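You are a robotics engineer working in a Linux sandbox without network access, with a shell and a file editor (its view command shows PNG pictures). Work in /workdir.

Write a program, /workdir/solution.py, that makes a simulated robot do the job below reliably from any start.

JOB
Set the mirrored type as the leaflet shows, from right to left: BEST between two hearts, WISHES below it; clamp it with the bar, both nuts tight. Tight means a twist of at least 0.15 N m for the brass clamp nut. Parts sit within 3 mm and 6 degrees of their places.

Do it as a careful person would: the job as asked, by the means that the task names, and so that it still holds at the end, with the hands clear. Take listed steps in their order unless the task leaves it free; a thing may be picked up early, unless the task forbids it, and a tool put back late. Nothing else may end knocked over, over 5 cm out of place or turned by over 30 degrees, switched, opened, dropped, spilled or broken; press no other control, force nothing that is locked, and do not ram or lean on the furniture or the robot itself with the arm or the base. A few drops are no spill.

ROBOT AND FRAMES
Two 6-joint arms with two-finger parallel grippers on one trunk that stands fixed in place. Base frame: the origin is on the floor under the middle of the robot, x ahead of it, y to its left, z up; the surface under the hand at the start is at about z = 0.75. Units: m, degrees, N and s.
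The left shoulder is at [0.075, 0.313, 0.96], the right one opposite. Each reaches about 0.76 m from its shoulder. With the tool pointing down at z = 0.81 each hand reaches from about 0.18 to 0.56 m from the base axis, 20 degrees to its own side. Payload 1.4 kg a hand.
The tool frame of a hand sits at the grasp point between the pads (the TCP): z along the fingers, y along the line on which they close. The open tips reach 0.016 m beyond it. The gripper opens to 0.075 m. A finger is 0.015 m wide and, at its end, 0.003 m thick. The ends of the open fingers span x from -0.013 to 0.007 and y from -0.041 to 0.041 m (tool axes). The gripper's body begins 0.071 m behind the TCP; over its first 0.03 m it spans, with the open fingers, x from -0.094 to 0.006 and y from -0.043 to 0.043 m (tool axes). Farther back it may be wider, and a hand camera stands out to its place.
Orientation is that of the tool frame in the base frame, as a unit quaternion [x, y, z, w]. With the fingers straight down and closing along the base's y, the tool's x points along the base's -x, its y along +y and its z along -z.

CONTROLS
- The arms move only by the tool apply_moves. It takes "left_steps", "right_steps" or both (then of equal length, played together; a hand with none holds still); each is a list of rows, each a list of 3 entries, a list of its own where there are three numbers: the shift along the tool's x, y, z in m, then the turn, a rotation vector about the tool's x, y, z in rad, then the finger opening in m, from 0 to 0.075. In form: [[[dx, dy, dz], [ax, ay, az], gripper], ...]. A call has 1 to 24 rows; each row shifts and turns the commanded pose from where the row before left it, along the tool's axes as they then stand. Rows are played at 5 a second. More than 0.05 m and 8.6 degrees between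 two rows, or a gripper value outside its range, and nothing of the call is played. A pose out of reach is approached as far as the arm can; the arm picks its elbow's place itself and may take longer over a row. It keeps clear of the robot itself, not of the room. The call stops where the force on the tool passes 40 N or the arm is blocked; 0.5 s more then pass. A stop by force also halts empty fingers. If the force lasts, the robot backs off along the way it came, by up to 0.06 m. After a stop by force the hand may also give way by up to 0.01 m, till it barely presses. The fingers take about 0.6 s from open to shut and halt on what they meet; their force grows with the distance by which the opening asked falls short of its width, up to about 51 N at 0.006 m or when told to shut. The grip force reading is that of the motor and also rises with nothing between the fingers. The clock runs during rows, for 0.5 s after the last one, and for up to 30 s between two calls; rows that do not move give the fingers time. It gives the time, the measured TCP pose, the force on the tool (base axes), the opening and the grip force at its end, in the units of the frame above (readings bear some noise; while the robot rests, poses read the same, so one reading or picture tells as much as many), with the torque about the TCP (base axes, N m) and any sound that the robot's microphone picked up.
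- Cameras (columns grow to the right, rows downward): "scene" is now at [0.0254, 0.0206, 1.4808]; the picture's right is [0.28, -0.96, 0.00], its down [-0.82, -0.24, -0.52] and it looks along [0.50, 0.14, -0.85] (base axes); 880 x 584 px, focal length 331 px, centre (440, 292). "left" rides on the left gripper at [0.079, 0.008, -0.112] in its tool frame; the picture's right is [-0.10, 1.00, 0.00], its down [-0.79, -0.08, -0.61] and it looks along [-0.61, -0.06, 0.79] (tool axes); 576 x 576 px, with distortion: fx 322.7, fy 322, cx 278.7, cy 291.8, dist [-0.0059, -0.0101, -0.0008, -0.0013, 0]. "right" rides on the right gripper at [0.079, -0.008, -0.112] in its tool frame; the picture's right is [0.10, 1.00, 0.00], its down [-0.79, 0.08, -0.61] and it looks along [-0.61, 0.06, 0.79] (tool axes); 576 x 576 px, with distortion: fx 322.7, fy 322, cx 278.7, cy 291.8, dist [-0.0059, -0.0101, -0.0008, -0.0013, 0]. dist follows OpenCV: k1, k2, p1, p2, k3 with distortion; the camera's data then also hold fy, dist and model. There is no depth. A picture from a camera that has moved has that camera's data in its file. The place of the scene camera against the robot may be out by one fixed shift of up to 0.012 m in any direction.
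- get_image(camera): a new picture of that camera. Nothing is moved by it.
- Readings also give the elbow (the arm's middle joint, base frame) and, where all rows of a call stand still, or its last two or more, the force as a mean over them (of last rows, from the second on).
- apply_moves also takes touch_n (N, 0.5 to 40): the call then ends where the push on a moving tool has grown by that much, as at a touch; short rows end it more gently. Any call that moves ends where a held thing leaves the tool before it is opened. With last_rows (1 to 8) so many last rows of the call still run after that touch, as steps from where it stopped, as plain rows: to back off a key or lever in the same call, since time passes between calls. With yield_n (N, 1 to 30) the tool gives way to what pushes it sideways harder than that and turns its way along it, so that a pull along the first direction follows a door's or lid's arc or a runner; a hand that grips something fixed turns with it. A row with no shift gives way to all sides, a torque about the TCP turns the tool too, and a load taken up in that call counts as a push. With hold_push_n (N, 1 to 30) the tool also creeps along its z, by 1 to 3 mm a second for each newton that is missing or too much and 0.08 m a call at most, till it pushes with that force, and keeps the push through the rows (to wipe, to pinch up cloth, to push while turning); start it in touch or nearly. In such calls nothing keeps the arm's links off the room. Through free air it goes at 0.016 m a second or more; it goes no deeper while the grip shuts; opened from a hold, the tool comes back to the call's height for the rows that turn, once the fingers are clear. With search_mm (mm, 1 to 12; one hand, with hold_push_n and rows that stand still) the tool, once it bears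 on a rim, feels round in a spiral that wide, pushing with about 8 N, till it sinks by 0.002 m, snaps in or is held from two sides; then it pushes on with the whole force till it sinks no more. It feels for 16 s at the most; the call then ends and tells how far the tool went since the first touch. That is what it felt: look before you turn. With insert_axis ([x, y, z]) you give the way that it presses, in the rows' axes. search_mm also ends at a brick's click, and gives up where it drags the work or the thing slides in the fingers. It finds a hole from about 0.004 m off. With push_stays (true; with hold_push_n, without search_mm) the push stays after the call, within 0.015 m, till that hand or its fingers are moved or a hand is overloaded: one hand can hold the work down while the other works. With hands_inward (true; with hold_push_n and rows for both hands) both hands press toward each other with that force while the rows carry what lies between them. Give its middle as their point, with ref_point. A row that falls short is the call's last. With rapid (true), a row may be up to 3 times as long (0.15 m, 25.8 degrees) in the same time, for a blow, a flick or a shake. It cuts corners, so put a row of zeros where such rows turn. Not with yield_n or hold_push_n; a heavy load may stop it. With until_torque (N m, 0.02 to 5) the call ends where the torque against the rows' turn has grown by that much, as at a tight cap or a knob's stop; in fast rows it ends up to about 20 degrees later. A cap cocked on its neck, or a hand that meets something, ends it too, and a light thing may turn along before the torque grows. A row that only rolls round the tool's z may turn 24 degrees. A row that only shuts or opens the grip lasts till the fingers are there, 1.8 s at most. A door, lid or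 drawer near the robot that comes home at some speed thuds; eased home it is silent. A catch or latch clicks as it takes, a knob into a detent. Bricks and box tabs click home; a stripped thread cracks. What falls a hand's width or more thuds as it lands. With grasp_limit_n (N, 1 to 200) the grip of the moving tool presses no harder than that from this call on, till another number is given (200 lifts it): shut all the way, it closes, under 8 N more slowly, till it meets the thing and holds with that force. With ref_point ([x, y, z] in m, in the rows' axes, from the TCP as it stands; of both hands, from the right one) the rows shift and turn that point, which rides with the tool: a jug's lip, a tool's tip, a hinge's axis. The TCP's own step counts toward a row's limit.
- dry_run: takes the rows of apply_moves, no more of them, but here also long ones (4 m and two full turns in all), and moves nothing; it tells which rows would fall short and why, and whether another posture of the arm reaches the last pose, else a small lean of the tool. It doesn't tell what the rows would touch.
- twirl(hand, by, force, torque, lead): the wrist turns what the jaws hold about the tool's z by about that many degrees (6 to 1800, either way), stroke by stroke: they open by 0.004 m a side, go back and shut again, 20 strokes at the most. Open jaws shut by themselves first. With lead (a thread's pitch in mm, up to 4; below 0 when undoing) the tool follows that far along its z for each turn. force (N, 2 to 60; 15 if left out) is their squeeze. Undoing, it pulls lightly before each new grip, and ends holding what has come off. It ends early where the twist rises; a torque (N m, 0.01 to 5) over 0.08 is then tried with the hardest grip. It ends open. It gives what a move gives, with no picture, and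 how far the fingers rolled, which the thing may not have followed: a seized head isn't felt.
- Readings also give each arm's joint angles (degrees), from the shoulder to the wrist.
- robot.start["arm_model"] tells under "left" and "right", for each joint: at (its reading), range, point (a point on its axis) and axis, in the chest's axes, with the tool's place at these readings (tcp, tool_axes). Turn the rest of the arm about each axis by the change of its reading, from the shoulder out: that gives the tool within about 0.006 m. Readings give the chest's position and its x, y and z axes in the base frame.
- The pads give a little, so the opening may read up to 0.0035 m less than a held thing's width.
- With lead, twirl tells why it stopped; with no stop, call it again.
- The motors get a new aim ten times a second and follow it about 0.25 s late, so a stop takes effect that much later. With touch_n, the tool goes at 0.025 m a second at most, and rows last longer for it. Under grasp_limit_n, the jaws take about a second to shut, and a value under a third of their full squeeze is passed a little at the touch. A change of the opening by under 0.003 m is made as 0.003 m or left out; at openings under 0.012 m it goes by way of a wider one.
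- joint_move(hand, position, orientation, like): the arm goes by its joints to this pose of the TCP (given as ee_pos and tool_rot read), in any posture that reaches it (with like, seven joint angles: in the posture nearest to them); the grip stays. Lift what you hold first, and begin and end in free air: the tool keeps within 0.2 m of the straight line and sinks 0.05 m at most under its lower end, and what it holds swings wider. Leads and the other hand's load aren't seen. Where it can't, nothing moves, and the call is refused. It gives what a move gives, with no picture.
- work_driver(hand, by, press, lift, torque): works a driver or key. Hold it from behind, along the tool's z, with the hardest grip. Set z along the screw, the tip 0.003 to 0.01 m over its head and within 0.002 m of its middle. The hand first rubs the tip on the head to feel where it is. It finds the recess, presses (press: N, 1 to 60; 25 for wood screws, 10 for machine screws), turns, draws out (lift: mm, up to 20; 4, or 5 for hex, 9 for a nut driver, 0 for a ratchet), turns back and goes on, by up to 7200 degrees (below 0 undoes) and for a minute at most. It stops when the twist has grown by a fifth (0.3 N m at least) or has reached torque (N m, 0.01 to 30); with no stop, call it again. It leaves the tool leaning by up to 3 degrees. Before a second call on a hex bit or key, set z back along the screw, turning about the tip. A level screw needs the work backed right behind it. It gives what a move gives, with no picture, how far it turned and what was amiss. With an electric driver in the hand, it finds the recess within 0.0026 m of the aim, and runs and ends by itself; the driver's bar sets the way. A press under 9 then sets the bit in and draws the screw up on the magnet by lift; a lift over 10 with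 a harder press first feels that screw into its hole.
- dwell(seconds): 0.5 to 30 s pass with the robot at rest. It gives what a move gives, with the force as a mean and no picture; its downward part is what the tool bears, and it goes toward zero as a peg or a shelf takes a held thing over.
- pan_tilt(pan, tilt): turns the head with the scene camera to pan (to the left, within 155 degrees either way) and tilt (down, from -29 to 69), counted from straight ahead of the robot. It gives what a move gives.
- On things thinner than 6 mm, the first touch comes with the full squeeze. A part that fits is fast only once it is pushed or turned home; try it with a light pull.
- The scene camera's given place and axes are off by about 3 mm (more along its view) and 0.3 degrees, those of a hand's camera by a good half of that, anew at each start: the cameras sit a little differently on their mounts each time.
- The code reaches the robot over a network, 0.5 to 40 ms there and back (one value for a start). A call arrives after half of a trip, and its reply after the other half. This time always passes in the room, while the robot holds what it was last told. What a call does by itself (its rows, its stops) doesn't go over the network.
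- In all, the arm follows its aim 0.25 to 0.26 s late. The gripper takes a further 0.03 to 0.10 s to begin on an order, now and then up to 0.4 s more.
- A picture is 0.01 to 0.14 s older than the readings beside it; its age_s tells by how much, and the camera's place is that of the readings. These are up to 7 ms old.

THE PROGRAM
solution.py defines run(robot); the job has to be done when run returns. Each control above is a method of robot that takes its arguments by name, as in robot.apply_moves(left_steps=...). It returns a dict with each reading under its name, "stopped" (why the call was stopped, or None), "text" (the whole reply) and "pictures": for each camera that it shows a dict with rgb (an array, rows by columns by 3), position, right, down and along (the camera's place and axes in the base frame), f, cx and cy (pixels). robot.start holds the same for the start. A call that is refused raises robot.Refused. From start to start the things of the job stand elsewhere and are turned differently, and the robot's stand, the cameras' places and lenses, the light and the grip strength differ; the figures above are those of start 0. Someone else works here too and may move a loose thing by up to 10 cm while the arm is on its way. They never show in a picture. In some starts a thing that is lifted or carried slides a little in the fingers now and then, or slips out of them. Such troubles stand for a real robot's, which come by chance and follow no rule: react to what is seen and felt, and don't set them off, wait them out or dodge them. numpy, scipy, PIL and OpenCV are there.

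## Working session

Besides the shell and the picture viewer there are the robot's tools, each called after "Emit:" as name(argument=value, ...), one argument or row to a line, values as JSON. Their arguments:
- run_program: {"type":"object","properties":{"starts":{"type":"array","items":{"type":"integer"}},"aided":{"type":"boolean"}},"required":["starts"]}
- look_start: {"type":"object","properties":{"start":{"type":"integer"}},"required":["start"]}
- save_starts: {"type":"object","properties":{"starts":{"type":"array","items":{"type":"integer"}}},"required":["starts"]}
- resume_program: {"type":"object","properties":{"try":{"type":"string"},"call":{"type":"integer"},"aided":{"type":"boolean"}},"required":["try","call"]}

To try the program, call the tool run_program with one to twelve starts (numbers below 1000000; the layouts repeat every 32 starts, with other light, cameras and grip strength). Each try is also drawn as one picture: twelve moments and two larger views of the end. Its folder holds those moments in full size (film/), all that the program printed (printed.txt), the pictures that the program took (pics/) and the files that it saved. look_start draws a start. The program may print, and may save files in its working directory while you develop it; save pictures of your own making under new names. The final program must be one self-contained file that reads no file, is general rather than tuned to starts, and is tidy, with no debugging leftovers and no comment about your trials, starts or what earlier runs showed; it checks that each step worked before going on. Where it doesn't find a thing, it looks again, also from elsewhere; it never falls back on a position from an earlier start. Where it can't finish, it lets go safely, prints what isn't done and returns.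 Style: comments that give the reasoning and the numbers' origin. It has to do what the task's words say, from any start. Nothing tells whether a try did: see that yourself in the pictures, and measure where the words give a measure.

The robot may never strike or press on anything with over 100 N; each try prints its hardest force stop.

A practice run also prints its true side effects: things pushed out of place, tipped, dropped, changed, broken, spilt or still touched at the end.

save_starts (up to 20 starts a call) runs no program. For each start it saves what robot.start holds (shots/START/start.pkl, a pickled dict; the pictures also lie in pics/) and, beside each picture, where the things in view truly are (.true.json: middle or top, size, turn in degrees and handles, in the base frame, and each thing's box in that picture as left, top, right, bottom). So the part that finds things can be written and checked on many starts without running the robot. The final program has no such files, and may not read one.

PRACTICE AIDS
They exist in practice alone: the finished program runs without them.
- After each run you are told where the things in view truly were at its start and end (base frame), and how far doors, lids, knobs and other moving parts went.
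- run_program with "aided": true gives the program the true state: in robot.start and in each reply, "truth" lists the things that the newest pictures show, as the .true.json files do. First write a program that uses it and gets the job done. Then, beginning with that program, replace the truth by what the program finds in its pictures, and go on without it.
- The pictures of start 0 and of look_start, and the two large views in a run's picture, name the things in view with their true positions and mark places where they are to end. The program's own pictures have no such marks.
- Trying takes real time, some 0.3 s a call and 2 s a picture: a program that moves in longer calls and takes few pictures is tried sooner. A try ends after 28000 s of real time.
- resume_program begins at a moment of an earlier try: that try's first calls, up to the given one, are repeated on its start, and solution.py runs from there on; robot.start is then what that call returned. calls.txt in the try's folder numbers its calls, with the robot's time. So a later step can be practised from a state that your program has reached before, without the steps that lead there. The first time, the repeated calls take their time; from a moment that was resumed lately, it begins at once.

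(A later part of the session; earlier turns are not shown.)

```bash
cd /workdir/dev && cat > ins2.py <<'EOF'
import sys,re,glob,numpy as np
num=r'-?\d+\.?\d*'
def nums(s): return [float(x) for x in re.findall(num,s)]
rows=[]
for d in sorted(glob.glob('/workdir/runs/%s_*'%sys.argv[1])):
    cur=None;n=0
    for l in open(d+'/dev.txt'):
        t=l.split()
        if not t: continue
        if t[0]=='##' and 'cost' in l: head=(t[1],t[t.index('cost')-1][0]);z=nums(l.split(' z ')[1])[:3];up=nums(l.split(' up ')[1])[:3];n=0
        if t[0]=='took': took=nums(l)
        if t[0]=='hover' and 'block' or 0:
            if t[0]=='hover': cur=dict(run=d.split('start')[1],head=head,z=z,took=took,merit=nums(l)[0],n=n)
        if t[0]=='above': n+=1;rows.append(cur)
        if t[0] in('above','land','corner','press') and cur is not None and 'rot' in l:
            cur[t[0]]=nums(l)[:3];cur[t[0]+'_e']=nums(l.split("'err'")[1]) if "'err'" in l else None
        if t[0]=='verdict': cur['v']=nums(l)
        if t[0]=='SET': cur['set']=l.strip()
f=lambda v:' '.join('%5.1f'%x for x in v) if v else ' '*17
for r in rows:
    e=r.get('above_e') or r.get('land_e')
    if len(sys.argv)>2 and r['n']==0 and 'set' in r and abs(e[1] if e else 0)<3: continue
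    print('%2s %-5s %s n%d lean%4.0f m%.2f took %s |e %s |L %s |C %s |P %s |v %s %s'%(r['run'],*r['head'],r['n'],np.degrees(np.arcsin(r['z'][0])),r['merit'],f(r['took'][1:4]),f(e and e[:3]),f(r['land']),f(r.get('corner')),f(r.get('press')),f(r['v'][4:5]) if 'v' in r else '',r.get('set','')[:6]))
first=[r for r in rows if r['n']==0];print('first time',sum('set' in r for r in first),len(first))
EOF
python3 ins2.py 027 | cut -c1-170
```

```text
 0 heart r n0 lean -30 m0.74 took   1.0  -0.4  -3.0 |e  -2.3   1.7  -0.0 |L   5.1  -2.9  -4.4 |C  -0.9   1.2  -6.4 |P   1.3  -0.3  -6.0 |v   0.7 SET 0 
 0 B     r n0 lean -20 m0.76 took   1.3  -0.4  -0.6 |e  -1.2  -0.1  -0.7 |L   4.8  -4.3  -2.2 |C  -3.0   2.4  -5.2 |P   0.0  -0.7  -5.5 |v   0.3 SET 1 
 0 E     l n0 lean -10 m0.77 took   0.5  -0.8   0.8 |e   2.4   2.0   1.7 |L   6.5  -5.2  -4.9 |C  -4.3   2.5  -8.3 |P  -1.7  -0.4  -7.1 |v   0.2 SET 2 
 0 S     r n0 lean -30 m0.74 took  -0.1  -0.5   0.6 |e  -2.9   2.1   0.6 |L   4.6  -4.0  -4.6 |C  -1.7   1.4  -5.7 |P   0.5  -0.7  -6.8 |v   0.6 SET 3 
 0 T     l n0 lean -10 m0.74 took  -1.1  -0.9   1.2 |e   1.0  -0.2  -0.0 |L   4.8  -4.0  -2.6 |C  -3.7   3.4  -5.9 |P  -1.5   0.9  -5.6 |v   0.4 SET 4 
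 0 heart l n0 lean  10 m0.78 took   0.9  -0.7  -0.2 |e   0.7   1.0   1.9 |L   4.7  -4.1  -4.7 |C  -2.2   3.1  -7.6 |P  -0.8   1.1  -7.9 |v   2.6 
 0 heart l n1 lean  10 m0.75 took   0.9  -0.7  -0.2 |e  -0.3   0.7   2.7 |L   6.0  -4.7  -3.2 |C  -1.6   4.0  -8.3 |P  -0.7   2.3  -7.9 |v   2.6 
 0 heart l n2 lean  10 m0.77 took   0.9  -0.7  -0.2 |e   0.2   2.0   1.8 |L   5.9  -3.6  -5.5 |C  -2.7   3.0  -8.8 |P  -1.6   0.9  -8.6 |v   2.6 
 0 heart l n3 lean  10 m0.75 took   0.9  -0.7  -0.2 |e   0.7   1.2   1.9 |L   6.0  -1.6  -5.4 |C  -2.4   3.1  -9.3 |P  -1.4   0.7  -8.8 |v   2.5 SET 5 
 0 W     r n0 lean -10 m0.66 took   1.4  -0.5  -0.0 |e  -3.3   3.4  -1.2 |L   5.3  -3.6  -3.4 |C  -1.7   0.0  -4.5 |P   0.3  -1.6  -5.1 |v   0.9 SET 6 
 0 I     r n0 lean -10 m0.73 took  -1.3  -0.5   0.5 |e  -1.3   2.1  -1.1 |L   5.0  -3.1  -2.7 |C  -3.2   2.2  -4.6 |P  -1.2   1.0  -5.7 |v   0.9 SET 7 
 0 S     r n0 lean -10 m0.72 took   2.3  -0.5  -0.2 |e  -3.3   3.0  -1.8 |L   3.7  -3.7  -1.9 |C  -2.6   0.9  -4.1 |P   0.7  -1.7  -5.4 |v   0.8 SET 8 
 0 H     r n0 lean -20 m0.76 took   2.4  -0.4  -0.6 |e  -2.4   0.6  -0.3 |L   5.0  -2.2  -3.0 |C  -3.1   2.8  -4.8 |P  -0.1   0.0  -6.2 |v   1.1 SET 9 
 0 E     l n0 lean -10 m0.73 took  -0.3  -1.0  -0.2 |e   0.1   3.4   1.4 |L   5.9  -5.9  -4.3 |C  -2.7   1.5  -6.5 |P  -1.5   0.3  -7.0 |v   0.4 SET 10
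 0 S     r n0 lean -30 m0.75 took  -0.7  -0.5   0.3 |e  -1.5   1.0  -0.6 |L   3.5  -2.8  -2.4 |C  -3.7   2.6  -3.5 |P   0.3  -0.2  -5.6 |v   1.3 SET 11
 1 heart r n0 lean -10 m0.68 took   2.8   0.6   0.6 |e   0.4   1.2  -0.1 |L   5.2  -3.7  -3.7 |C  -4.2   2.9  -5.3 |P  -1.9  -0.2  -6.2 |v   1.1 SET 0 
 1 B     r n0 lean -20 m0.71 took   0.7   0.6  -0.2 |e   0.9   2.0  -0.1 |L   5.0  -4.5  -3.0 |C  -4.0   2.2  -4.7 |P  -2.4  -0.5  -5.8 |v   1.3 SET 1 
 1 E     r n0 lean -20 m0.67 took   0.8   0.6  -0.0 |e  -0.4   1.7  -2.5 |L   5.4  -3.0  -3.0 |C  -4.1   2.2  -3.3 |P  -1.2  -2.1  -4.7 |v   0.3 SET 2 
 1 S     l n0 lean -10 m0.78 took   0.3  -0.4  -1.3 |e  -1.0   1.5   0.8 |L   4.4  -4.6  -3.9 |C  -0.8   3.0  -6.9 |P   0.3   0.3  -5.9 |v   0.5 SET 3 
 1 T     l n0 lean -10 m0.77 took  -1.2  -0.5  -0.1 |e   0.5   0.5   0.9 |L   4.6  -4.4  -3.3 |C  -2.2   3.6  -6.5 |P  -1.0   0.2  -5.6 |v   0.5 SET 4 
 1 heart l n0 lean -10 m0.78 took  -0.9  -0.4   0.1 |e  -1.4   0.9   1.3 |L   5.0  -4.2  -4.3 |C  -0.9   2.5  -7.3 |P  -0.1  -0.7  -6.8 |v   2.4 SET 5 
 1 W     r n0 lean -10 m0.60 took  -0.9   0.6  -0.4 |e   0.4   1.3   1.0 |L   5.6  -4.0  -3.9 |C  -4.5   2.3  -6.1 |P  -1.5  -0.6  -6.1 |v   0.7 SET 6 
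 1 I     r n0 lean -10 m0.67 took  -1.5   0.5   0.9 |e  -2.5   2.8   1.5 |L   6.0  -3.5  -3.5 |C  -2.9   1.3  -7.0 |P  -0.4  -0.9  -7.6 |v   0.1 SET 7 
 1 S     r n0 lean -10 m0.71 took  -0.1   0.6   0.6 |e  -1.6   3.1   0.4 |L   4.4  -4.4  -3.7 |C  -3.3   1.0  -5.9 |P  -0.8  -2.1  -6.5 |v   0.1 SET 8 
 1 H     r n0 lean -20 m0.69 took   0.6   0.5  -0.6 |e  -0.9   2.5  -0.7 |L   4.2  -4.8  -3.9 |C  -3.6   0.6  -4.9 |P  -1.1  -2.3  -6.2 |v   0.6 SET 9 
 1 E     r n0 lean -20 m0.63 took   0.6   0.5   0.4 |e  -2.3   3.5   0.3 |L   4.0  -5.4  -4.2 |C  -3.2   0.9  -5.1 |P  -1.2  -1.2  -6.3 |v   0.6 SET 10
 1 S     r n0 lean -30 m0.75 took   1.5   0.6  -0.1 |e  -3.1   4.0   0.9 |L   5.8  -3.0  -2.0 |C  -3.3   0.6  -4.4 |P   0.1  -2.8  -6.6 |v   0.4 SET 11
10 heart l n0 lean -30 m0.82 took   0.5  -0.9  -0.4 |e   0.7   3.5   1.2 |L   4.3  -5.5  -5.0 |C  -1.7   0.5  -8.8 |P  -0.4  -3.0  -7.3 |v   0.8 SET 0 
10 B     l n0 lean  30 m0.69 took   0.8  -0.8   3.5 |e  -0.9   3.9   0.7 |L   5.6  -4.4  -0.7 |C  -1.9   1.5  -2.2 |P  -2.3   0.1  -2.1 |v   3.4 
10 B     l n1 lean  30 m0.72 took   0.8  -0.8   3.5 |e  -1.7   2.2   0.2 |L   5.8  -6.9  -0.5 |C  -0.8   2.3  -2.9 |P   1.0  -0.4  -7.6 |v   0.7 SET 1 
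10 E     l n0 lean  20 m0.82 took  -0.4  -0.9  -0.3 |e  -0.8   1.3   0.3 |L   5.0  -5.5  -3.1 |C   0.1   1.5  -6.6 |P   0.9  -0.1  -5.9 |v   0.2 SET 2 
10 S     l n0 lean  20 m0.80 took   0.6  -1.0   0.8 |e  -2.1   0.8  -0.1 |L   5.9  -4.5  -3.7 |C   0.7   2.3  -7.1 |P   1.0   0.2  -6.9 |v   0.3 SET 3 
10 T     l n0 lean  20 m0.75 took  -0.1  -0.8  -1.1 |e  -1.2   2.0   0.4 |L   5.2  -4.2  -3.4 |C  -0.1   1.8  -7.2 |P   0.8  -0.5  -6.4 |v   0.3 SET 4 
10 heart l n0 lean  10 m0.83 took   2.1  -0.9   0.7 |e  -1.0   1.7   0.6 |L   6.4  -3.8  -3.2 |C  -0.4   2.0  -7.1 |P   0.7  -0.1  -6.5 |v   2.5 SET 5 
10 W     r n0 lean -30 m0.73 took  -0.2   0.3  -1.8 |e  -2.1   3.4   0.6 |L   5.3  -4.2  -4.7 |C  -2.5  -0.7  -5.4 |P  -0.1  -2.8  -6.2 |v   0.7 SET 6 
10 I     r n0 lean -30 m0.81 took  -0.4   0.3   0.6 |e  -1.9   4.5  -1.2 |L   4.0  -4.5  -3.1 |C  -2.6  -0.9  -4.1 |P  -1.0  -2.2  -4.7 |v   0.7 SET 7 
10 S     l n0 lean  20 m0.68 took   3.7  -0.6  -4.0 |e  -1.6  -2.0  -2.5 |L  10.3  -8.7  13.4 |C                   |P                   |v  
10 S     l n1 lean  20 m0.68 took   3.7  -0.6  -4.0 |e  -0.5  -0.0  -1.7 |L   8.0  -8.9  10.7 |C                   |P                   |v  
10 S     l n2 lean  20 m0.65 took   3.7  -0.6  -4.0 |e  -1.3   0.0  -1.2 |L  12.7  -7.8   9.5 |C                   |P                   |v  
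10 S     l n3 lean  20 m0.68 took   3.7  -0.6  -4.0 |e  -1.2  -0.7  -0.3 |L   8.9  -7.7   9.1 |C                   |P                   |v  
10 S     l n4 lean  20 m0.68 took   3.7  -0.6  -4.0 |e  -0.7  -1.2  -0.0 |L   6.7  -8.9   9.6 |C                   |P                   |v  
10 S     l n0 lean  20 m0.66 took   1.4  -0.8  -1.2 |e  -0.8   0.5  -0.7 |L   9.4  -6.8   7.7 |C                   |P                   |v  
10 S     l n1 lean  20 m0.69 took   1.4  -0.8  -1.2 |e  -1.3   1.0  -0.8 |L   9.5  -7.9   7.5 |C                   |P                   |v  
10 S     l n2 lean  20 m0.67 took   1.4  -0.8  -1.2 |e  -0.4   0.9  -0.4 |L  12.9  -7.8   8.2 |C                   |P                   |v  
10 S     l n3 lean  20 m0.69 took   1.4  -0.8  -1.2 |e  -1.2   0.0   0.3 |L  10.4  -7.2   8.3 |C                   |P                   |v  
10 S     l n4 lean  20 m0.72 took   1.4  -0.8  -1.2 |e  -1.4  -0.9   0.1 |L   6.2  -6.6   7.3 |C                   |P                   |v  
10 S     r n0 lean -40 m0.75 took   1.9   0.3   1.2 |e  -0.7   0.8   1.9 |L   4.3  -3.9  -5.1 |C  -3.8   2.7  -6.7 |P  -0.4  -0.6  -8.4 |v   0.7 SET 8 
10 H     l n0 lean  30 m0.72 took   3.4  -0.6  -1.2 |e   0.0   2.6  -1.3 |L   6.5  -2.8  12.2 |C                   |P                   |v  
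10 H     l n1 lean  30 m0.73 took   3.4  -0.6  -1.2 |e  -0.7   0.7  -1.2 |L   6.9  -3.9  10.8 |C                   |P                   |v  
10 H     l n2 lean  30 m0.75 took   3.4  -0.6  -1.2 |e  -1.1   1.1  -2.4 |L   6.8  -4.3  14.3 |C                   |P                   |v  
10 H     l n3 lean  30 m0.77 took   3.4  -0.6  -1.2 |e  -1.2   0.1  -1.4 |L   5.8  -2.8  11.6 |C                   |P                   |v  
10 H     l n4 lean  30 m0.76 took   3.4  -0.6  -1.2 |e  -1.4   1.2  -2.0 |L   4.1  -3.1   8.6 |C                   |P                   |v  
10 H     l n0 lean  30 m0.67 took   2.7  -0.8  -0.4 |e  -0.5   2.6  -2.5 |L   6.4  -3.3   7.2 |C                   |P                   |v  
10 H     l n1 lean  30 m0.67 took   2.7  -0.8  -0.4 |e   0.3   2.7  -1.8 |L   5.6  -5.3   8.0 |C                   |P                   |v  
10 H     l n2 lean  30 m0.72 took   2.7  -0.8  -0.4 |e  -0.9   2.4  -1.7 |L   8.7  -3.3   8.2 |C                   |P                   |v  
10 H     l n3 lean  30 m0.71 took   2.7  -0.8  -0.4 |e  -0.9   1.0  -1.2 |L   4.4  -2.3   9.3 |C                   |P                   |v  
10 H     l n4 lean  30 m0.75 took   2.7  -0.8  -0.4 |e  -0.2   2.0  -1.6 |L   4.0  -4.0   8.3 |C                   |P                   |v  
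10 H     r n0 lean -40 m0.70 took   0.3   0.4  -0.5 |e  -1.9   2.3   0.1 |L   4.7  -3.7  -2.8 |C  -3.5   1.7  -5.6 |P  -0.9  -0.4  -6.3 |v   1.2 SET 9 
10 E     l n0 lean  20 m0.78 took  -1.0  -0.9  -0.3 |e  -1.0   1.9   0.5 |L   4.9  -3.9  -4.1 |C   0.6   1.7  -7.1 |P   0.5  -0.7  -7.5 |v   0.4 SET 10
14 heart r n0 lean -30 m0.73 took  -1.9   0.0   0.9 |e   2.5  -1.5  -0.8 |L   4.6  -3.7  -2.4 |C  -5.2   5.1  -4.7 |P  -2.7   1.5  -4.5 |v   0.8 SET 0 
14 B     r n0 lean -30 m0.77 took  -0.5   0.1  -0.6 |e   1.9  -0.5   0.4 |L   4.4  -4.3  -2.8 |C  -4.6   3.2  -5.8 |P  -1.8  -0.0  -5.3 |v   0.2 SET 1 
14 E     l n0 lean -30 m0.65 took  -0.7   0.5   1.1 |e  -1.9   5.7   0.6 |L   7.3  -5.9  -1.2 |C   0.7  -1.5  -5.8 |P   1.6  -3.6  -7.3 |v   1.4 SET 2 
14 S     l n0 lean -30 m0.75 took  -1.6   1.0   0.5 |e  -0.5   5.2   1.1 |L   4.9  -5.2  -4.3 |C  -0.9  -0.1  -8.0 |P  -0.2  -2.5  -7.4 |v   0.8 SET 3 
14 T     l n0 lean -30 m0.65 took   0.8   1.0   1.4 |e  -0.5   2.7  -2.8 |L   5.7  -4.6  -0.6 |C  -0.5   1.9  -4.9 |P   0.1  -1.9  -3.8 |v   2.1 
14 T     l n1 lean -30 m0.72 took   0.8   1.0   1.4 |e  -1.1   1.7  -1.3 |L   5.2  -6.5  -1.8 |C  -0.6   2.8  -6.5 |P   0.5  -0.4  -5.2 |v   0.3 SET 4 
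14 heart l n0 lean -20 m0.74 took  -1.9   1.0   0.3 |e  -1.3   3.9  -0.5 |L   5.2  -4.7  -2.9 |C   0.1   1.8  -6.7 |P   0.3  -1.1  -6.2 |v   0.4 SET 5 
14 W     r n0 lean -10 m0.67 took  -1.9   0.2  -0.1 |e   0.8  -1.6   2.2 |L   5.0  -3.5  -3.2 |C  -5.2   5.4  -7.1 |P  -2.8   2.3  -6.9 |v   0.2 SET 6 
14 I     r n0 lean -10 m0.72 took  -1.0  -0.0   0.0 |e   0.5  -0.6   0.1 |L   4.9  -3.1  -2.9 |C  -4.9   4.7  -5.0 |P  -2.3   0.9  -5.8 |v   0.7 SET 7 
14 S     r n0 lean -20 m0.69 took   0.9  -0.2  -0.1 |e  -0.7   1.3  -1.3 |L   3.8  -3.6  -2.1 |C  -3.6   2.5  -4.6 |P  -1.4  -0.5  -4.5 |v   0.4 SET 8 
14 H     r n0 lean -20 m0.69 took   0.0   0.1   1.1 |e   0.8  -1.2   1.9 |L   4.6  -3.3  -4.0 |C  -5.3   5.4  -5.9 |P  -2.6   1.8  -6.9 |v   0.6 SET 9 
14 E     r n0 lean -30 m0.73 took   0.4   0.1  -0.4 |e   0.9  -0.1  -0.8 |L   5.7  -3.4  -1.5 |C  -5.7   5.6  -3.7 |P  -2.0   1.3  -4.4 |v   2.1 SET 10
14 S     r n0 lean -42 m0.73 took  -0.5  -0.2  -0.5 |e  -0.0   0.6   0.6 |L   4.2  -3.9  -3.4 |C  -4.6   3.9  -4.3 |P  -1.5   0.4  -5.8 |v   0.8 SET 11
 2 heart l n0 lean -20 m0.77 took  -0.5   0.7   0.1 |e  -0.6   6.6   1.1 |L   5.9  -4.8  -1.3 |C  -3.0  17.0  -6.8 |P  -0.8  16.2  -7.0 |v  13.2 
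 2 heart l n1 lean -20 m0.79 took  -0.5   0.7   0.1 |e   1.2   5.8   1.6 |L   5.6  -7.1  -4.1 |C  -2.4  -2.1  -7.6 |P  -0.5  -3.7  -7.7 |v   0.5 SET 0 
 2 B     l n0 lean -30 m0.64 took  -5.5   1.1   5.2 |e                   |L   7.0  -4.6  -1.5 |C  -1.1  11.0  -6.8 |P  -0.1  11.0  -4.4 |v   4.9 
 2 B     l n1 lean -30 m0.51 took  -5.5   1.1   5.2 |e                   |L   6.5  -6.5  -2.3 |C  -2.4   9.3  -8.4 |P  -1.5   7.5  -5.5 |v   4.0 SET 1 
 3 heart r n0 lean -30 m0.65 took   0.9   0.7  -0.3 |e  -0.9   2.1   0.8 |L   4.2  -3.8  -4.5 |C  -2.9   1.2  -6.5 |P  -0.2  -1.3  -6.0 |v   0.2 SET 0 
 3 B     r n0 lean -40 m0.71 took   1.1   0.8  -0.5 |e  -1.5   3.2   0.2 |L   4.9  -3.0  -4.7 |C  -2.3   0.4  -5.4 |P  -0.1  -1.0  -6.9 |v   0.3 SET 1 
 3 E     l n0 lean -30 m0.68 took  -1.7  -1.5   2.0 |e  -0.4  -0.7  -0.2 |L   5.3  -4.1  -3.6 |C  -0.9   5.1  -6.9 |P   0.7   1.9  -4.8 |v   0.8 SET 2 
 3 S     l n0 lean  30 m0.66 took   2.9  -0.4  -3.2 |e  -1.0   1.6  -3.3 |L   5.1  -0.8  21.5 |C                   |P                   |v  
 3 S     l n1 lean  30 m0.61 took   2.9  -0.4  -3.2 |e  -1.0   1.2  -2.2 |L   6.3  -4.4  22.0 |C                   |P                   |v  
 3 S     l n2 lean  30 m0.61 took   2.9  -0.4  -3.2 |e  -1.1   0.2  -1.8 |L   5.6  -2.7  19.0 |C                   |P                   |v  Traceback (most recent call last):
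  File "/workdir/dev/ins2.py", line 23, in <module>
    print('%2s %-5s %s n%d lean%4.0f m%.2f took %s |e %s |L %s |C %s |P %s |v %s %s'%(r['run'],*r['head'],r['n'],np.degrees(np.arcsin(r['z'][0])),r['merit'],f(r['took'][1:4]),f(e and e[:3]),f(r['land']),f(r.get('corner')),f(r.get('press')),f(r['v'][4:5]) if 'v' in r else '',r.get('set','')[:6]))
                                                                                                                                                                                                ~^^^^^^^^
KeyError: 'land'
```

```bash
cd /workdir/dev && sed -i "s/f(r\['land'\])/f(r.get('land'))/" ins2.py && python3 ins2.py 027 | cut -c1-170 | tail -n +83 | grep -v " n[234] "; sed -n '/fill7/,$p' ../runs/027_start10/dev.txt | grep -v "chase\|hover" | cut -c1-170 | head -12; grep -A40 "fill9" ../runs/027_start10/dev.txt | grep -v "chase\|hover" | cut -c1-170
```

```text
 3 S     l n0 lean  30 m0.64 took   7.2  -0.8  -7.5 |e   0.5   2.4  -4.6 |L   6.5  -2.7  15.0 |C                   |P                   |v  
 3 S     l n1 lean  30 m0.71 took   7.2  -0.8  -7.5 |e  -0.3   1.6  -4.2 |L   6.9  -1.8  16.2 |C                   |P                   |v  
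 3 S     r n0 lean -40 m0.69 took   1.7   0.7  -0.5 |e  -1.5   0.0  -1.8 |L   5.0  -4.1  -2.2 |C  -2.0   2.0  -4.4 |P   1.6  -0.5  -4.5 |v   0.3 SET 3 
 3 T     l n0 lean  20 m0.58 took   1.5  -0.1   0.3 |e   2.0  -0.3   1.6 |L   4.5  -2.9   6.3 |C                   |P                   |v  
 3 T     l n1 lean  20 m0.60 took   1.5  -0.1   0.3 |e   0.8  -1.7   1.8 |L   5.7  -6.6   7.0 |C                   |P                   |v  
 3 T     l n0 lean  20 m0.59 took  -0.1   0.3  -0.3 |e                   |L   6.4  -4.6   5.4 |C                   |P                   |v  
 3 T     l n1 lean  20 m0.62 took  -0.1   0.3  -0.3 |e                   |L   4.9  -5.1   5.1 |C                   |P                   |v  
 3 T     l n0 lean  20 m0.50 took   5.7  -0.0   3.9 |e   1.8   4.6   1.8 |L   5.0  -4.1   3.3 |C                   |P                   |v  
 3 T     l n1 lean  20 m0.50 took   5.7  -0.0   3.9 |e   1.1   4.4   2.4 |L   5.2  -5.5   2.7 |C                   |P                   |v  
 3 heart l n0 lean  20 m0.57 took   4.7  -0.5  -7.7 |e   2.6   0.6  -7.8 |L   9.3  -5.6   5.2 |C                   |P                   |v  
 3 heart l n1 lean  20 m0.57 took   4.7  -0.5  -7.7 |e   3.6   0.8  -8.2 |L   9.3  -6.8   5.6 |C                   |P                   |v  
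 3 heart l n0 lean  20 m0.39 took   1.4   0.4   0.7 |e   1.9  -0.7   3.1 |L  14.7  -4.9   9.3 |C                   |P                   |v  
 3 heart l n1 lean  20 m0.54 took   1.4   0.4   0.7 |e   3.6  -1.4  -3.7 |L  13.0  -8.3  14.8 |C                   |P                   |v  
 3 heart l n0 lean  20 m0.58 took   1.9  -0.4   0.7 |e   1.0  -0.3   1.3 |L  18.7  -6.5  11.8 |C                   |P                   |v  
 3 heart l n1 lean  20 m0.62 took   1.9  -0.4   0.7 |e   1.0   0.4   2.2 |L  16.0  -7.4  10.1 |C                   |P                   |v  
 3 W     r n0 lean -20 m0.62 took  -0.8   0.5   1.1 |e   1.3  -0.2   0.6 |L   5.0  -5.0  -3.7 |C  -3.2   1.4  -5.9 |P  -0.6  -1.5  -6.4 |v   0.4 SET 6 
 3 I     r n0 lean -20 m0.76 took   1.1   0.9  -0.2 |e   0.6   2.3  -1.3 |L   5.5  -4.2  -3.2 |C  -3.0  -0.1  -4.0 |P  -0.5  -1.3  -4.9 |v   1.1 SET 7 
 3 S     r n0 lean -30 m0.73 took   1.5   0.9  -1.1 |e  -0.4   1.7   0.3 |L   4.3  -4.2  -4.3 |C  -2.8  -0.1  -6.0 |P  -0.4  -1.4  -6.5 |v   0.5 SET 8 
 3 H     r n0 lean -30 m0.69 took   1.6   0.8  -1.1 |e   0.8   0.3   2.1 |L   5.4  -3.9  -4.9 |C  -2.8   1.2  -5.7 |P  -0.2  -0.9  -7.3 |v   0.4 SET 9 
 3 E     l n0 lean -20 m0.58 took  -4.2  -1.1  -0.5 |e   1.8   0.5   0.1 |L   5.2  -4.0  -2.1 |C  -2.5   4.6  -5.6 |P  -1.8   2.2  -3.3 |v   0.5 SET 10
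 3 S     l n0 lean  -0 m0.69 took  -2.5  -0.3  -0.8 |e  -0.2  -0.1   0.5 |L   4.9  -5.0  -2.8 |C   0.9   3.7  -6.7 |P   1.9   0.2  -6.1 |v   0.1 SET 11
 7 heart l n0 lean -20 m0.75 took   0.9  -0.6  -0.7 |e   1.0   2.4   0.8 |L   4.8  -5.1  -4.2 |C  -3.1   1.3  -7.4 |P  -2.1  -0.8  -6.9 |v   0.7 SET 0 
 7 B     r n0 lean -10 m0.69 took   1.6   1.0  -0.9 |e  -0.0   2.3   0.2 |L   3.1  -4.6  -4.4 |C  -3.7   3.6  -4.1 |P  -1.9  -1.5  -7.7 |v   0.7 SET 1 
 7 E     l n0 lean -10 m0.65 took   4.9  -0.7  -5.1 |e   0.4  -5.2  -0.8 |L   4.8  -3.4  21.3 |C                   |P                   |v  
 7 E     l n1 lean -10 m0.68 took   4.9  -0.7  -5.1 |e   2.0  -2.8  -1.4 |L   5.8  -5.9  20.4 |C                   |P                   |v  
 7 E     r n0 lean -20 m0.70 took   2.4   1.1   0.6 |e   0.2   1.0  -0.9 |L   5.4  -2.7  -4.4 |C  -2.9   3.3  -4.4 |P  -0.4  -1.3  -6.5 |v   0.2 SET 2 
 7 S     r n0 lean -20 m0.72 took   1.3   0.9   0.8 |e  -1.5   3.1  -0.4 |L   7.4  -1.7  -0.2 |C  -1.0  24.4  -3.6 |P   1.7  17.5  -4.0 |v  17.9 
 7 S     r n1 lean -20 m0.74 took   1.3   0.9   0.8 |e   0.2   1.0  -0.0 |L   6.0  -4.3   1.0 |C                   |P                   |v  
 7 S     l n0 lean -10 m0.72 took   0.5  -0.3  -1.0 |e   1.9   0.2   1.1 |L   5.2  -4.3  -4.3 |C  -2.1   3.4  -6.8 |P  -2.0   0.1  -6.3 |v   0.6 SET 3 
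 7 T     l n0 lean -10 m0.77 took   0.0  -0.7  -2.2 |e   1.6  -2.8   0.3 |L   4.6  -2.7  -2.8 |C  -2.4   5.7  -7.1 |P  -1.0   2.4  -4.9 |v   0.6 SET 4 
 7 heart l n0 lean  10 m0.75 took   1.1  -1.4  -5.8 |e   0.0   1.4  -2.8 |L   4.7  -5.1   0.0 |C  -0.4   2.3  -4.6 |P   1.1  -0.4  -3.5 |v   0.3 SET 5 
 7 W     l n0 lean -10 m0.69 took   1.0  -0.4   0.2 |e   2.6   1.5   0.6 |L   4.8  -4.2  -3.5 |C  -3.1   2.7  -6.1 |P  -1.9   0.1  -5.3 |v   0.3 SET 6 
 7 I     r n0 lean -10 m0.73 took   1.4   0.8   1.2 |e  -1.1   3.8  -1.2 |L   3.8  -4.2  -1.9 |C  -1.8   1.6  -3.6 |P  -0.7  -1.7  -6.2 |v   0.6 SET 7 
 7 S     r n0 lean -10 m0.74 took   0.8   1.0  -0.7 |e  -1.6   3.4   0.1 |L   4.0  -4.3  -4.3 |C  -2.1   1.7  -4.0 |P  -0.9  -1.7  -6.2 |v   2.4 SET 8 
 7 H     r n0 lean -10 m0.71 took  -0.1   1.1  -0.0 |e  -1.7   5.2   2.9 |L  -0.3  -8.5   0.2 |C -20.9  10.9  -2.0 |P  -5.8  -3.7  -1.2 |v   8.1 
 7 H     r n1 lean -10 m0.68 took  -0.1   1.1  -0.0 |e  -0.1  -0.3  -2.8 |L   6.8  -5.4  -0.7 |C  -2.7   4.1  -3.2 |P  -1.5  -0.0  -4.8 |v   0.9 SET 9 
 7 E     l n0 lean -10 m0.73 took   0.7  -1.1  -3.1 |e   2.8  -1.2  -2.2 |L   5.2  -3.9  -0.8 |C  -4.8   3.7  -4.4 |P  -1.9   1.1  -2.8 |v   0.5 SET 10
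 7 S     r n0 lean -30 m0.79 took   2.8   0.8  -0.3 |e  -0.2   1.0  -0.3 |L   5.5  -3.5  -1.8 |C -35.2  22.1  -1.9 |P  -8.7   0.4  -0.3 |v  10.0 
 7 S     r n1 lean -30 m0.77 took   2.8   0.8  -0.3 |e  -2.1   1.9   1.0 |L   3.6  -7.3  -3.0 |C  -2.7   2.3  -3.8 |P  -0.9  -1.2  -6.4 |v   4.6 
 9 heart r n0 lean  10 m0.80 took   0.4  -0.1   0.3 |e   0.3   0.8   1.3 |L   3.1  -4.5  -3.8 |C  -4.3   2.4  -7.0 |P  -2.2   0.5  -6.7 |v   0.8 SET 0 
 9 B     r n0 lean   0 m0.63 took  -5.8  -0.9   6.4 |e  -1.7  -1.8   5.9 |L   4.9  -3.6  -7.0 |C  -2.0   6.1 -10.1 |P  -0.4   3.5 -11.0 |v   0.3 SET 1 
 9 E     r n0 lean -40 m0.73 took  -2.7  -0.4   2.5 |e  -2.7  -1.7   2.2 |L   5.4  -3.5  -4.7 |C  -1.6   4.7  -6.7 |P   1.2   1.1  -7.3 |v   3.9 
 9 E     r n1 lean -40 m0.76 took  -2.7  -0.4   2.5 |e  -2.2  -0.8   1.0 |L   4.8  -3.9  -5.0 |C  -2.1   4.6  -8.7 |P   0.2   2.0  -7.7 |v   3.8 SET 2 
 9 S     r n0 lean -10 m0.76 took  -1.3  -1.5  -0.4 |e  -2.3  -0.8   0.6 |L   4.0  -4.2  -3.4 |C  -2.1   4.1  -7.3 |P   0.8   1.1  -6.7 |v   0.1 SET 3 
 9 T     r n0 lean -20 m0.77 took  -1.2  -1.3  -0.4 |e  -2.8   0.9   0.3 |L   5.7  -3.0  -3.6 |C  -1.2   3.4  -6.0 |P   0.9   1.0  -6.4 |v   0.6 SET 4 
 9 heart r n0 lean -20 m0.75 took  -0.8  -1.4   0.1 |e  -3.5   0.6   0.9 |L   4.2  -3.5  -3.5 |C  -1.6   4.1  -5.9 |P   0.6   0.7  -6.6 |v   0.8 SET 5 
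 9 W     r n0 lean -50 m0.70 took   2.7  -1.1  -2.4 |e  -2.3   2.9  -1.7 |L   4.8  -4.7  -2.2 |C  -2.6   1.3  -4.6 |P  -0.6  -0.4  -4.4 |v   1.5 SET 6 
 9 I     r n0 lean  -0 m0.76 took  -0.8  -1.4   0.6 |e  -1.7   0.5  -0.5 |L   3.6  -4.3  -2.9 |C  -2.0   3.1  -5.3 |P  -0.6   0.8  -6.3 |v   0.6 SET 7 
 9 S     r n0 lean   0 m0.74 took  -1.2  -1.1   0.9 |e  -2.6   0.4   0.1 |L   4.5  -4.5  -3.4 |C  -1.1   3.5  -7.7 |P   0.7   1.1  -6.9 |v   0.8 SET 8 
 9 H     r n0 lean -20 m0.77 took  -0.0  -1.3   1.8 |e  -3.4   0.3   1.1 |L   3.3  -5.0  -3.7 |C  -0.3   2.8  -5.9 |P   0.9   0.9  -6.0 |v   0.5 SET 9 
 9 E     r n0 lean -10 m0.76 took   0.7  -1.4   0.9 |e  -3.4   2.1  -0.0 |L   4.7  -3.4  -3.0 |C  -0.5   2.0  -6.1 |P   1.5  -0.8  -6.1 |v   0.7 SET 10
 9 S     l n0 lean -30 m0.71 took  -1.4  -0.7   2.5 |e  -0.2   1.5  -0.8 |L   6.8  -5.3  -2.0 |C  -2.0   0.9  -7.1 |P  -1.0  -1.0  -5.4 |v   0.5 SET 11
first time 75 97
CHECKPOINT fill7 t=520.5
## S block right cost 2.56 at [  47. -344.   -2.] up [ 0.33 -0.22  0.92] z [ 0.16  0.22 -0.96] w 20.0 ('stop', array([-180.,    0.]), array([0., 0., 1.])) t=520
   reached [-1.5  -0.45 -0.19]
   took 0.80 [2.19 0.22 0.32] 0.4 0.0191
   put S block 0.81 [-1.1  -2.72 -0.09] 0.1
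## S block left cost 1.66 at [-181.   -3.   -6.] up [ 0. -0.  1.] z [ 0.34 -0.   -0.94] w 22.0 home t=542
   reached [ 1.47 -1.47  0.38]
   took 0.83 [ 3.71 -0.56 -3.96] 11.5 0.021
   above  [ 9.5 -6.  13.8] rot [-12.8 -10.3   0.7] ('err', [-1.6, -2.0, -2.5], ([5, -4, 21], 27, -93.0))
   land   [10.3 -8.7 13.4] rot [-13.5 -10.5   0.5] ('err', [-1.2, -1.5, -2.3], ([6, -6, 21], 28, -94.0))
   above  [ 7.5 -7.8 10. ] rot [-12.4 -10.2   0.6] ('err', [-0.5, -0.0, -1.7], ([4, -4, 18], 26, -93.0))
   land   [ 8.  -8.9 10.7] rot [-13.5 -10.    0.6] ('err', [-1.1, -0.3, -1.4], ([4, -5, 19], 27, -93.0))
CHECKPOINT fill9 t=938.0
## block left cost 2.67 at [-49. 356. -11.] up [-0.  1.  0.] z [ 0.5  -0.   -0.87] w 22.0 ('stop', array([-180.,  -60.]), array([0.  , 0.17, 0.98])) t=938
   reached [ 1.26 -0.11 -0.39]
   took 0.75 [ 0.   -0.8   1.23] 1.7 0.021
   put E block 0.82 [1.72 2.68 0.12] 0.3
## E block left cost 1.19 at [-178.  -57.   -6.] up [-0. -0.  1.] z [ 0.34  0.   -0.94] w 22.0 home t=967
   reached [ 0.23 -0.31 -0.13]
   took 0.81 [-1.01 -0.9  -0.33] 0.3 0.021
   above  [ 5.6 -3.7  4.1] rot [-12.   -9.1   0.8] ('err', [-1.0, 1.9, 0.5], ([2, 2, 14], 15, -90.0))
   land   [ 4.9 -3.9 -4.1] rot [-12.1  -9.    1.4] ('err', [-1.4, 1.0, 0.7], ([1, 1, 6], 15, -90.0))
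   corner [ 0.6  1.7 -7.1] rot [-11.5  -9.2   1.1] ('err', [0.0, -2.3, 2.8], ([-2, 3, 5], 15, -90.0))
   press  [ 0.5 -0.7 -7.5] rot [-0.4  0.1  0.4] ('err', [-0.6, 0.5, 2.0], ([0, 0, 0], 0, -90.0))
   verdict -6.0 [-0.3   0.38 -0.36] 0.4 0.76
   STOP stopped in row 2 (left hand): the held thing left the tool; the commanded pose is now the measured one [0.04, -0.03, 0.01]
   misses 0:nan 1:nan 2:nan 3:nan 4:0.0 5:1.0 6:9.0 7:9.0 8:0.0 9:0.5 10:0.0
   SET 10 [('e', [0, 0, 0], 0, -90.0)]
   misses 0:0.5 1:0.0 2:0.5 3:0.5 4:0.7 5:1.0 6:9.0 7:9.0 8:0.0 9:0.5 10:0.5
   misses 0:0.7 1:0.0 2:0.0 3:0.5 4:0.5 5:0.5 6:9.0 7:9.0 8:0.0 9:0.5 10:0.0
   misses 0:0.5 1:0.0 2:0.0 3:0.7 4:0.0 5:0.5 6:nan 7:nan 8:0.0 9:0.5 10:0.0
   FAIL: the W block isn't where it should be
   found []
CHECKPOINT fill10 t=1029.2
   found []
   found []
   found []
   found []
   found []
   FAIL: no W was found
   FAIL: no W was found
   FAIL: no W was found
   FAIL: no W was found
   FAIL: no W was found
   FAIL: no W was found
   FAIL: no W was found
```

```bash
cd /workdir/dev && python3 show.py 027_start10 | cut -c1-2500; python3 show.py 027_start3 | cut -c1-3000
```

```text
0 survey l | 3 survey r | 17 survey l | 29 take l | 30 survey l | 35 take l | 37 set0 l | 39 proof l | 40 take r | 42 put r | 44 take l | 46 set1 l | 50 proof l | 51 take l | 53 put l | 55 take l | 57 set2 l | 59 proof l | 60 take r | 62 put r | 64 take l | 66 set3 l | 68 proof l | 69 take l | 71 put l | 73 take l | 75 set4 l | 77 proof l | 78 take r | 80 put r | 82 take l | 84 set5 l | 86 proof l | 87 take l | 88 survey l | 93 take l | 95 put l | 97 take r | 99 set6 r | 101 proof r | 102 take r | 104 set7 r | 106 proof r | 107 take r | 109 put r | 111 take l | 113 set8 l | 120 take l | 122 set8 l | 129 take l | 131 put l | 133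 take r | 135 set8 r | 137 proof r | 138 take r | 140 put r | 142 take l | 144 set9 l | 151 take l | 153 set9 l | 160 take l | 162 put l | 164 take r | 166 set9 r | 168 proof r | 169 take l | 171 put l | 173 take l | 175 set10 l | 177 proof l | 178 survey l | 184 survey r | 200 survey l | 224 survey r | 248 survey l | 272 survey r | 296 survey l | 308
0 survey l | 3 survey r | 18 survey l | 30 take l | 32 put l | 34 take r | 36 put r | 38 take r | 40 set0 r | 42 proof r | 43 take r | 45 set1 r | 47 proof r | 48 survey r | 51 take l | 53 set2 l | 55 proof l | 56 take l | 57 survey l | 62 take l | 63 survey l | 68 take r | 70 put r | 72 take l | 74 set3 l | 80 take l | 82 set3 l | 89 take l | 91 put l | 93 take r | 95 set3 r | 97 proof r | 98 survey r | 101 survey l | 104 take l | 106 put l | 108 take l | 110 set4 l | 117 take l | 119 set4 l | 126 take l | 127 survey l | 131 survey r | 134 take l | 136 set4 l | 141 proof l | 142 take l | 143 survey l | 148 take l | 149 survey l | 166 survey r | 178 take r | 179 survey r | 191 survey l | 213 survey r | 225 take l | 227 set5 l | 234 take l | 235 survey l | 239 survey r | 242 take l | 244 set5 l | 251 take l | 253 set5 l | 258 proof l | 259 take l | 260 survey l | 277 survey r | 301 survey l | 312 take l | 314 put l | 316 take r | 318 set6 r | 320 proof r | 321 take r | 323 set7 r | 325 proof r | 326 take r | 328 put r | 330 take r | 332 set8 r | 334 proof r | 335 take r | 336 survey r | 341 take r | 343 put r | 345 take r | 347 set9 r | 349 proof r | 350 take l | 352 put l | 354 take l | 356 set10 l | 358 proof l | 359 survey l | 362 survey r | 365 take l | 367 set11 l | 369 proof l | 370 survey l | 373 survey r | 376 take l | 378 bar l | 381 survey l | 383 survey r | 385 take r | 387 nut r | 388 turn r | 392 take r | 394 put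 r | 396 take l | 398 nut l | 399 turn l | 403 turn r | 404
```

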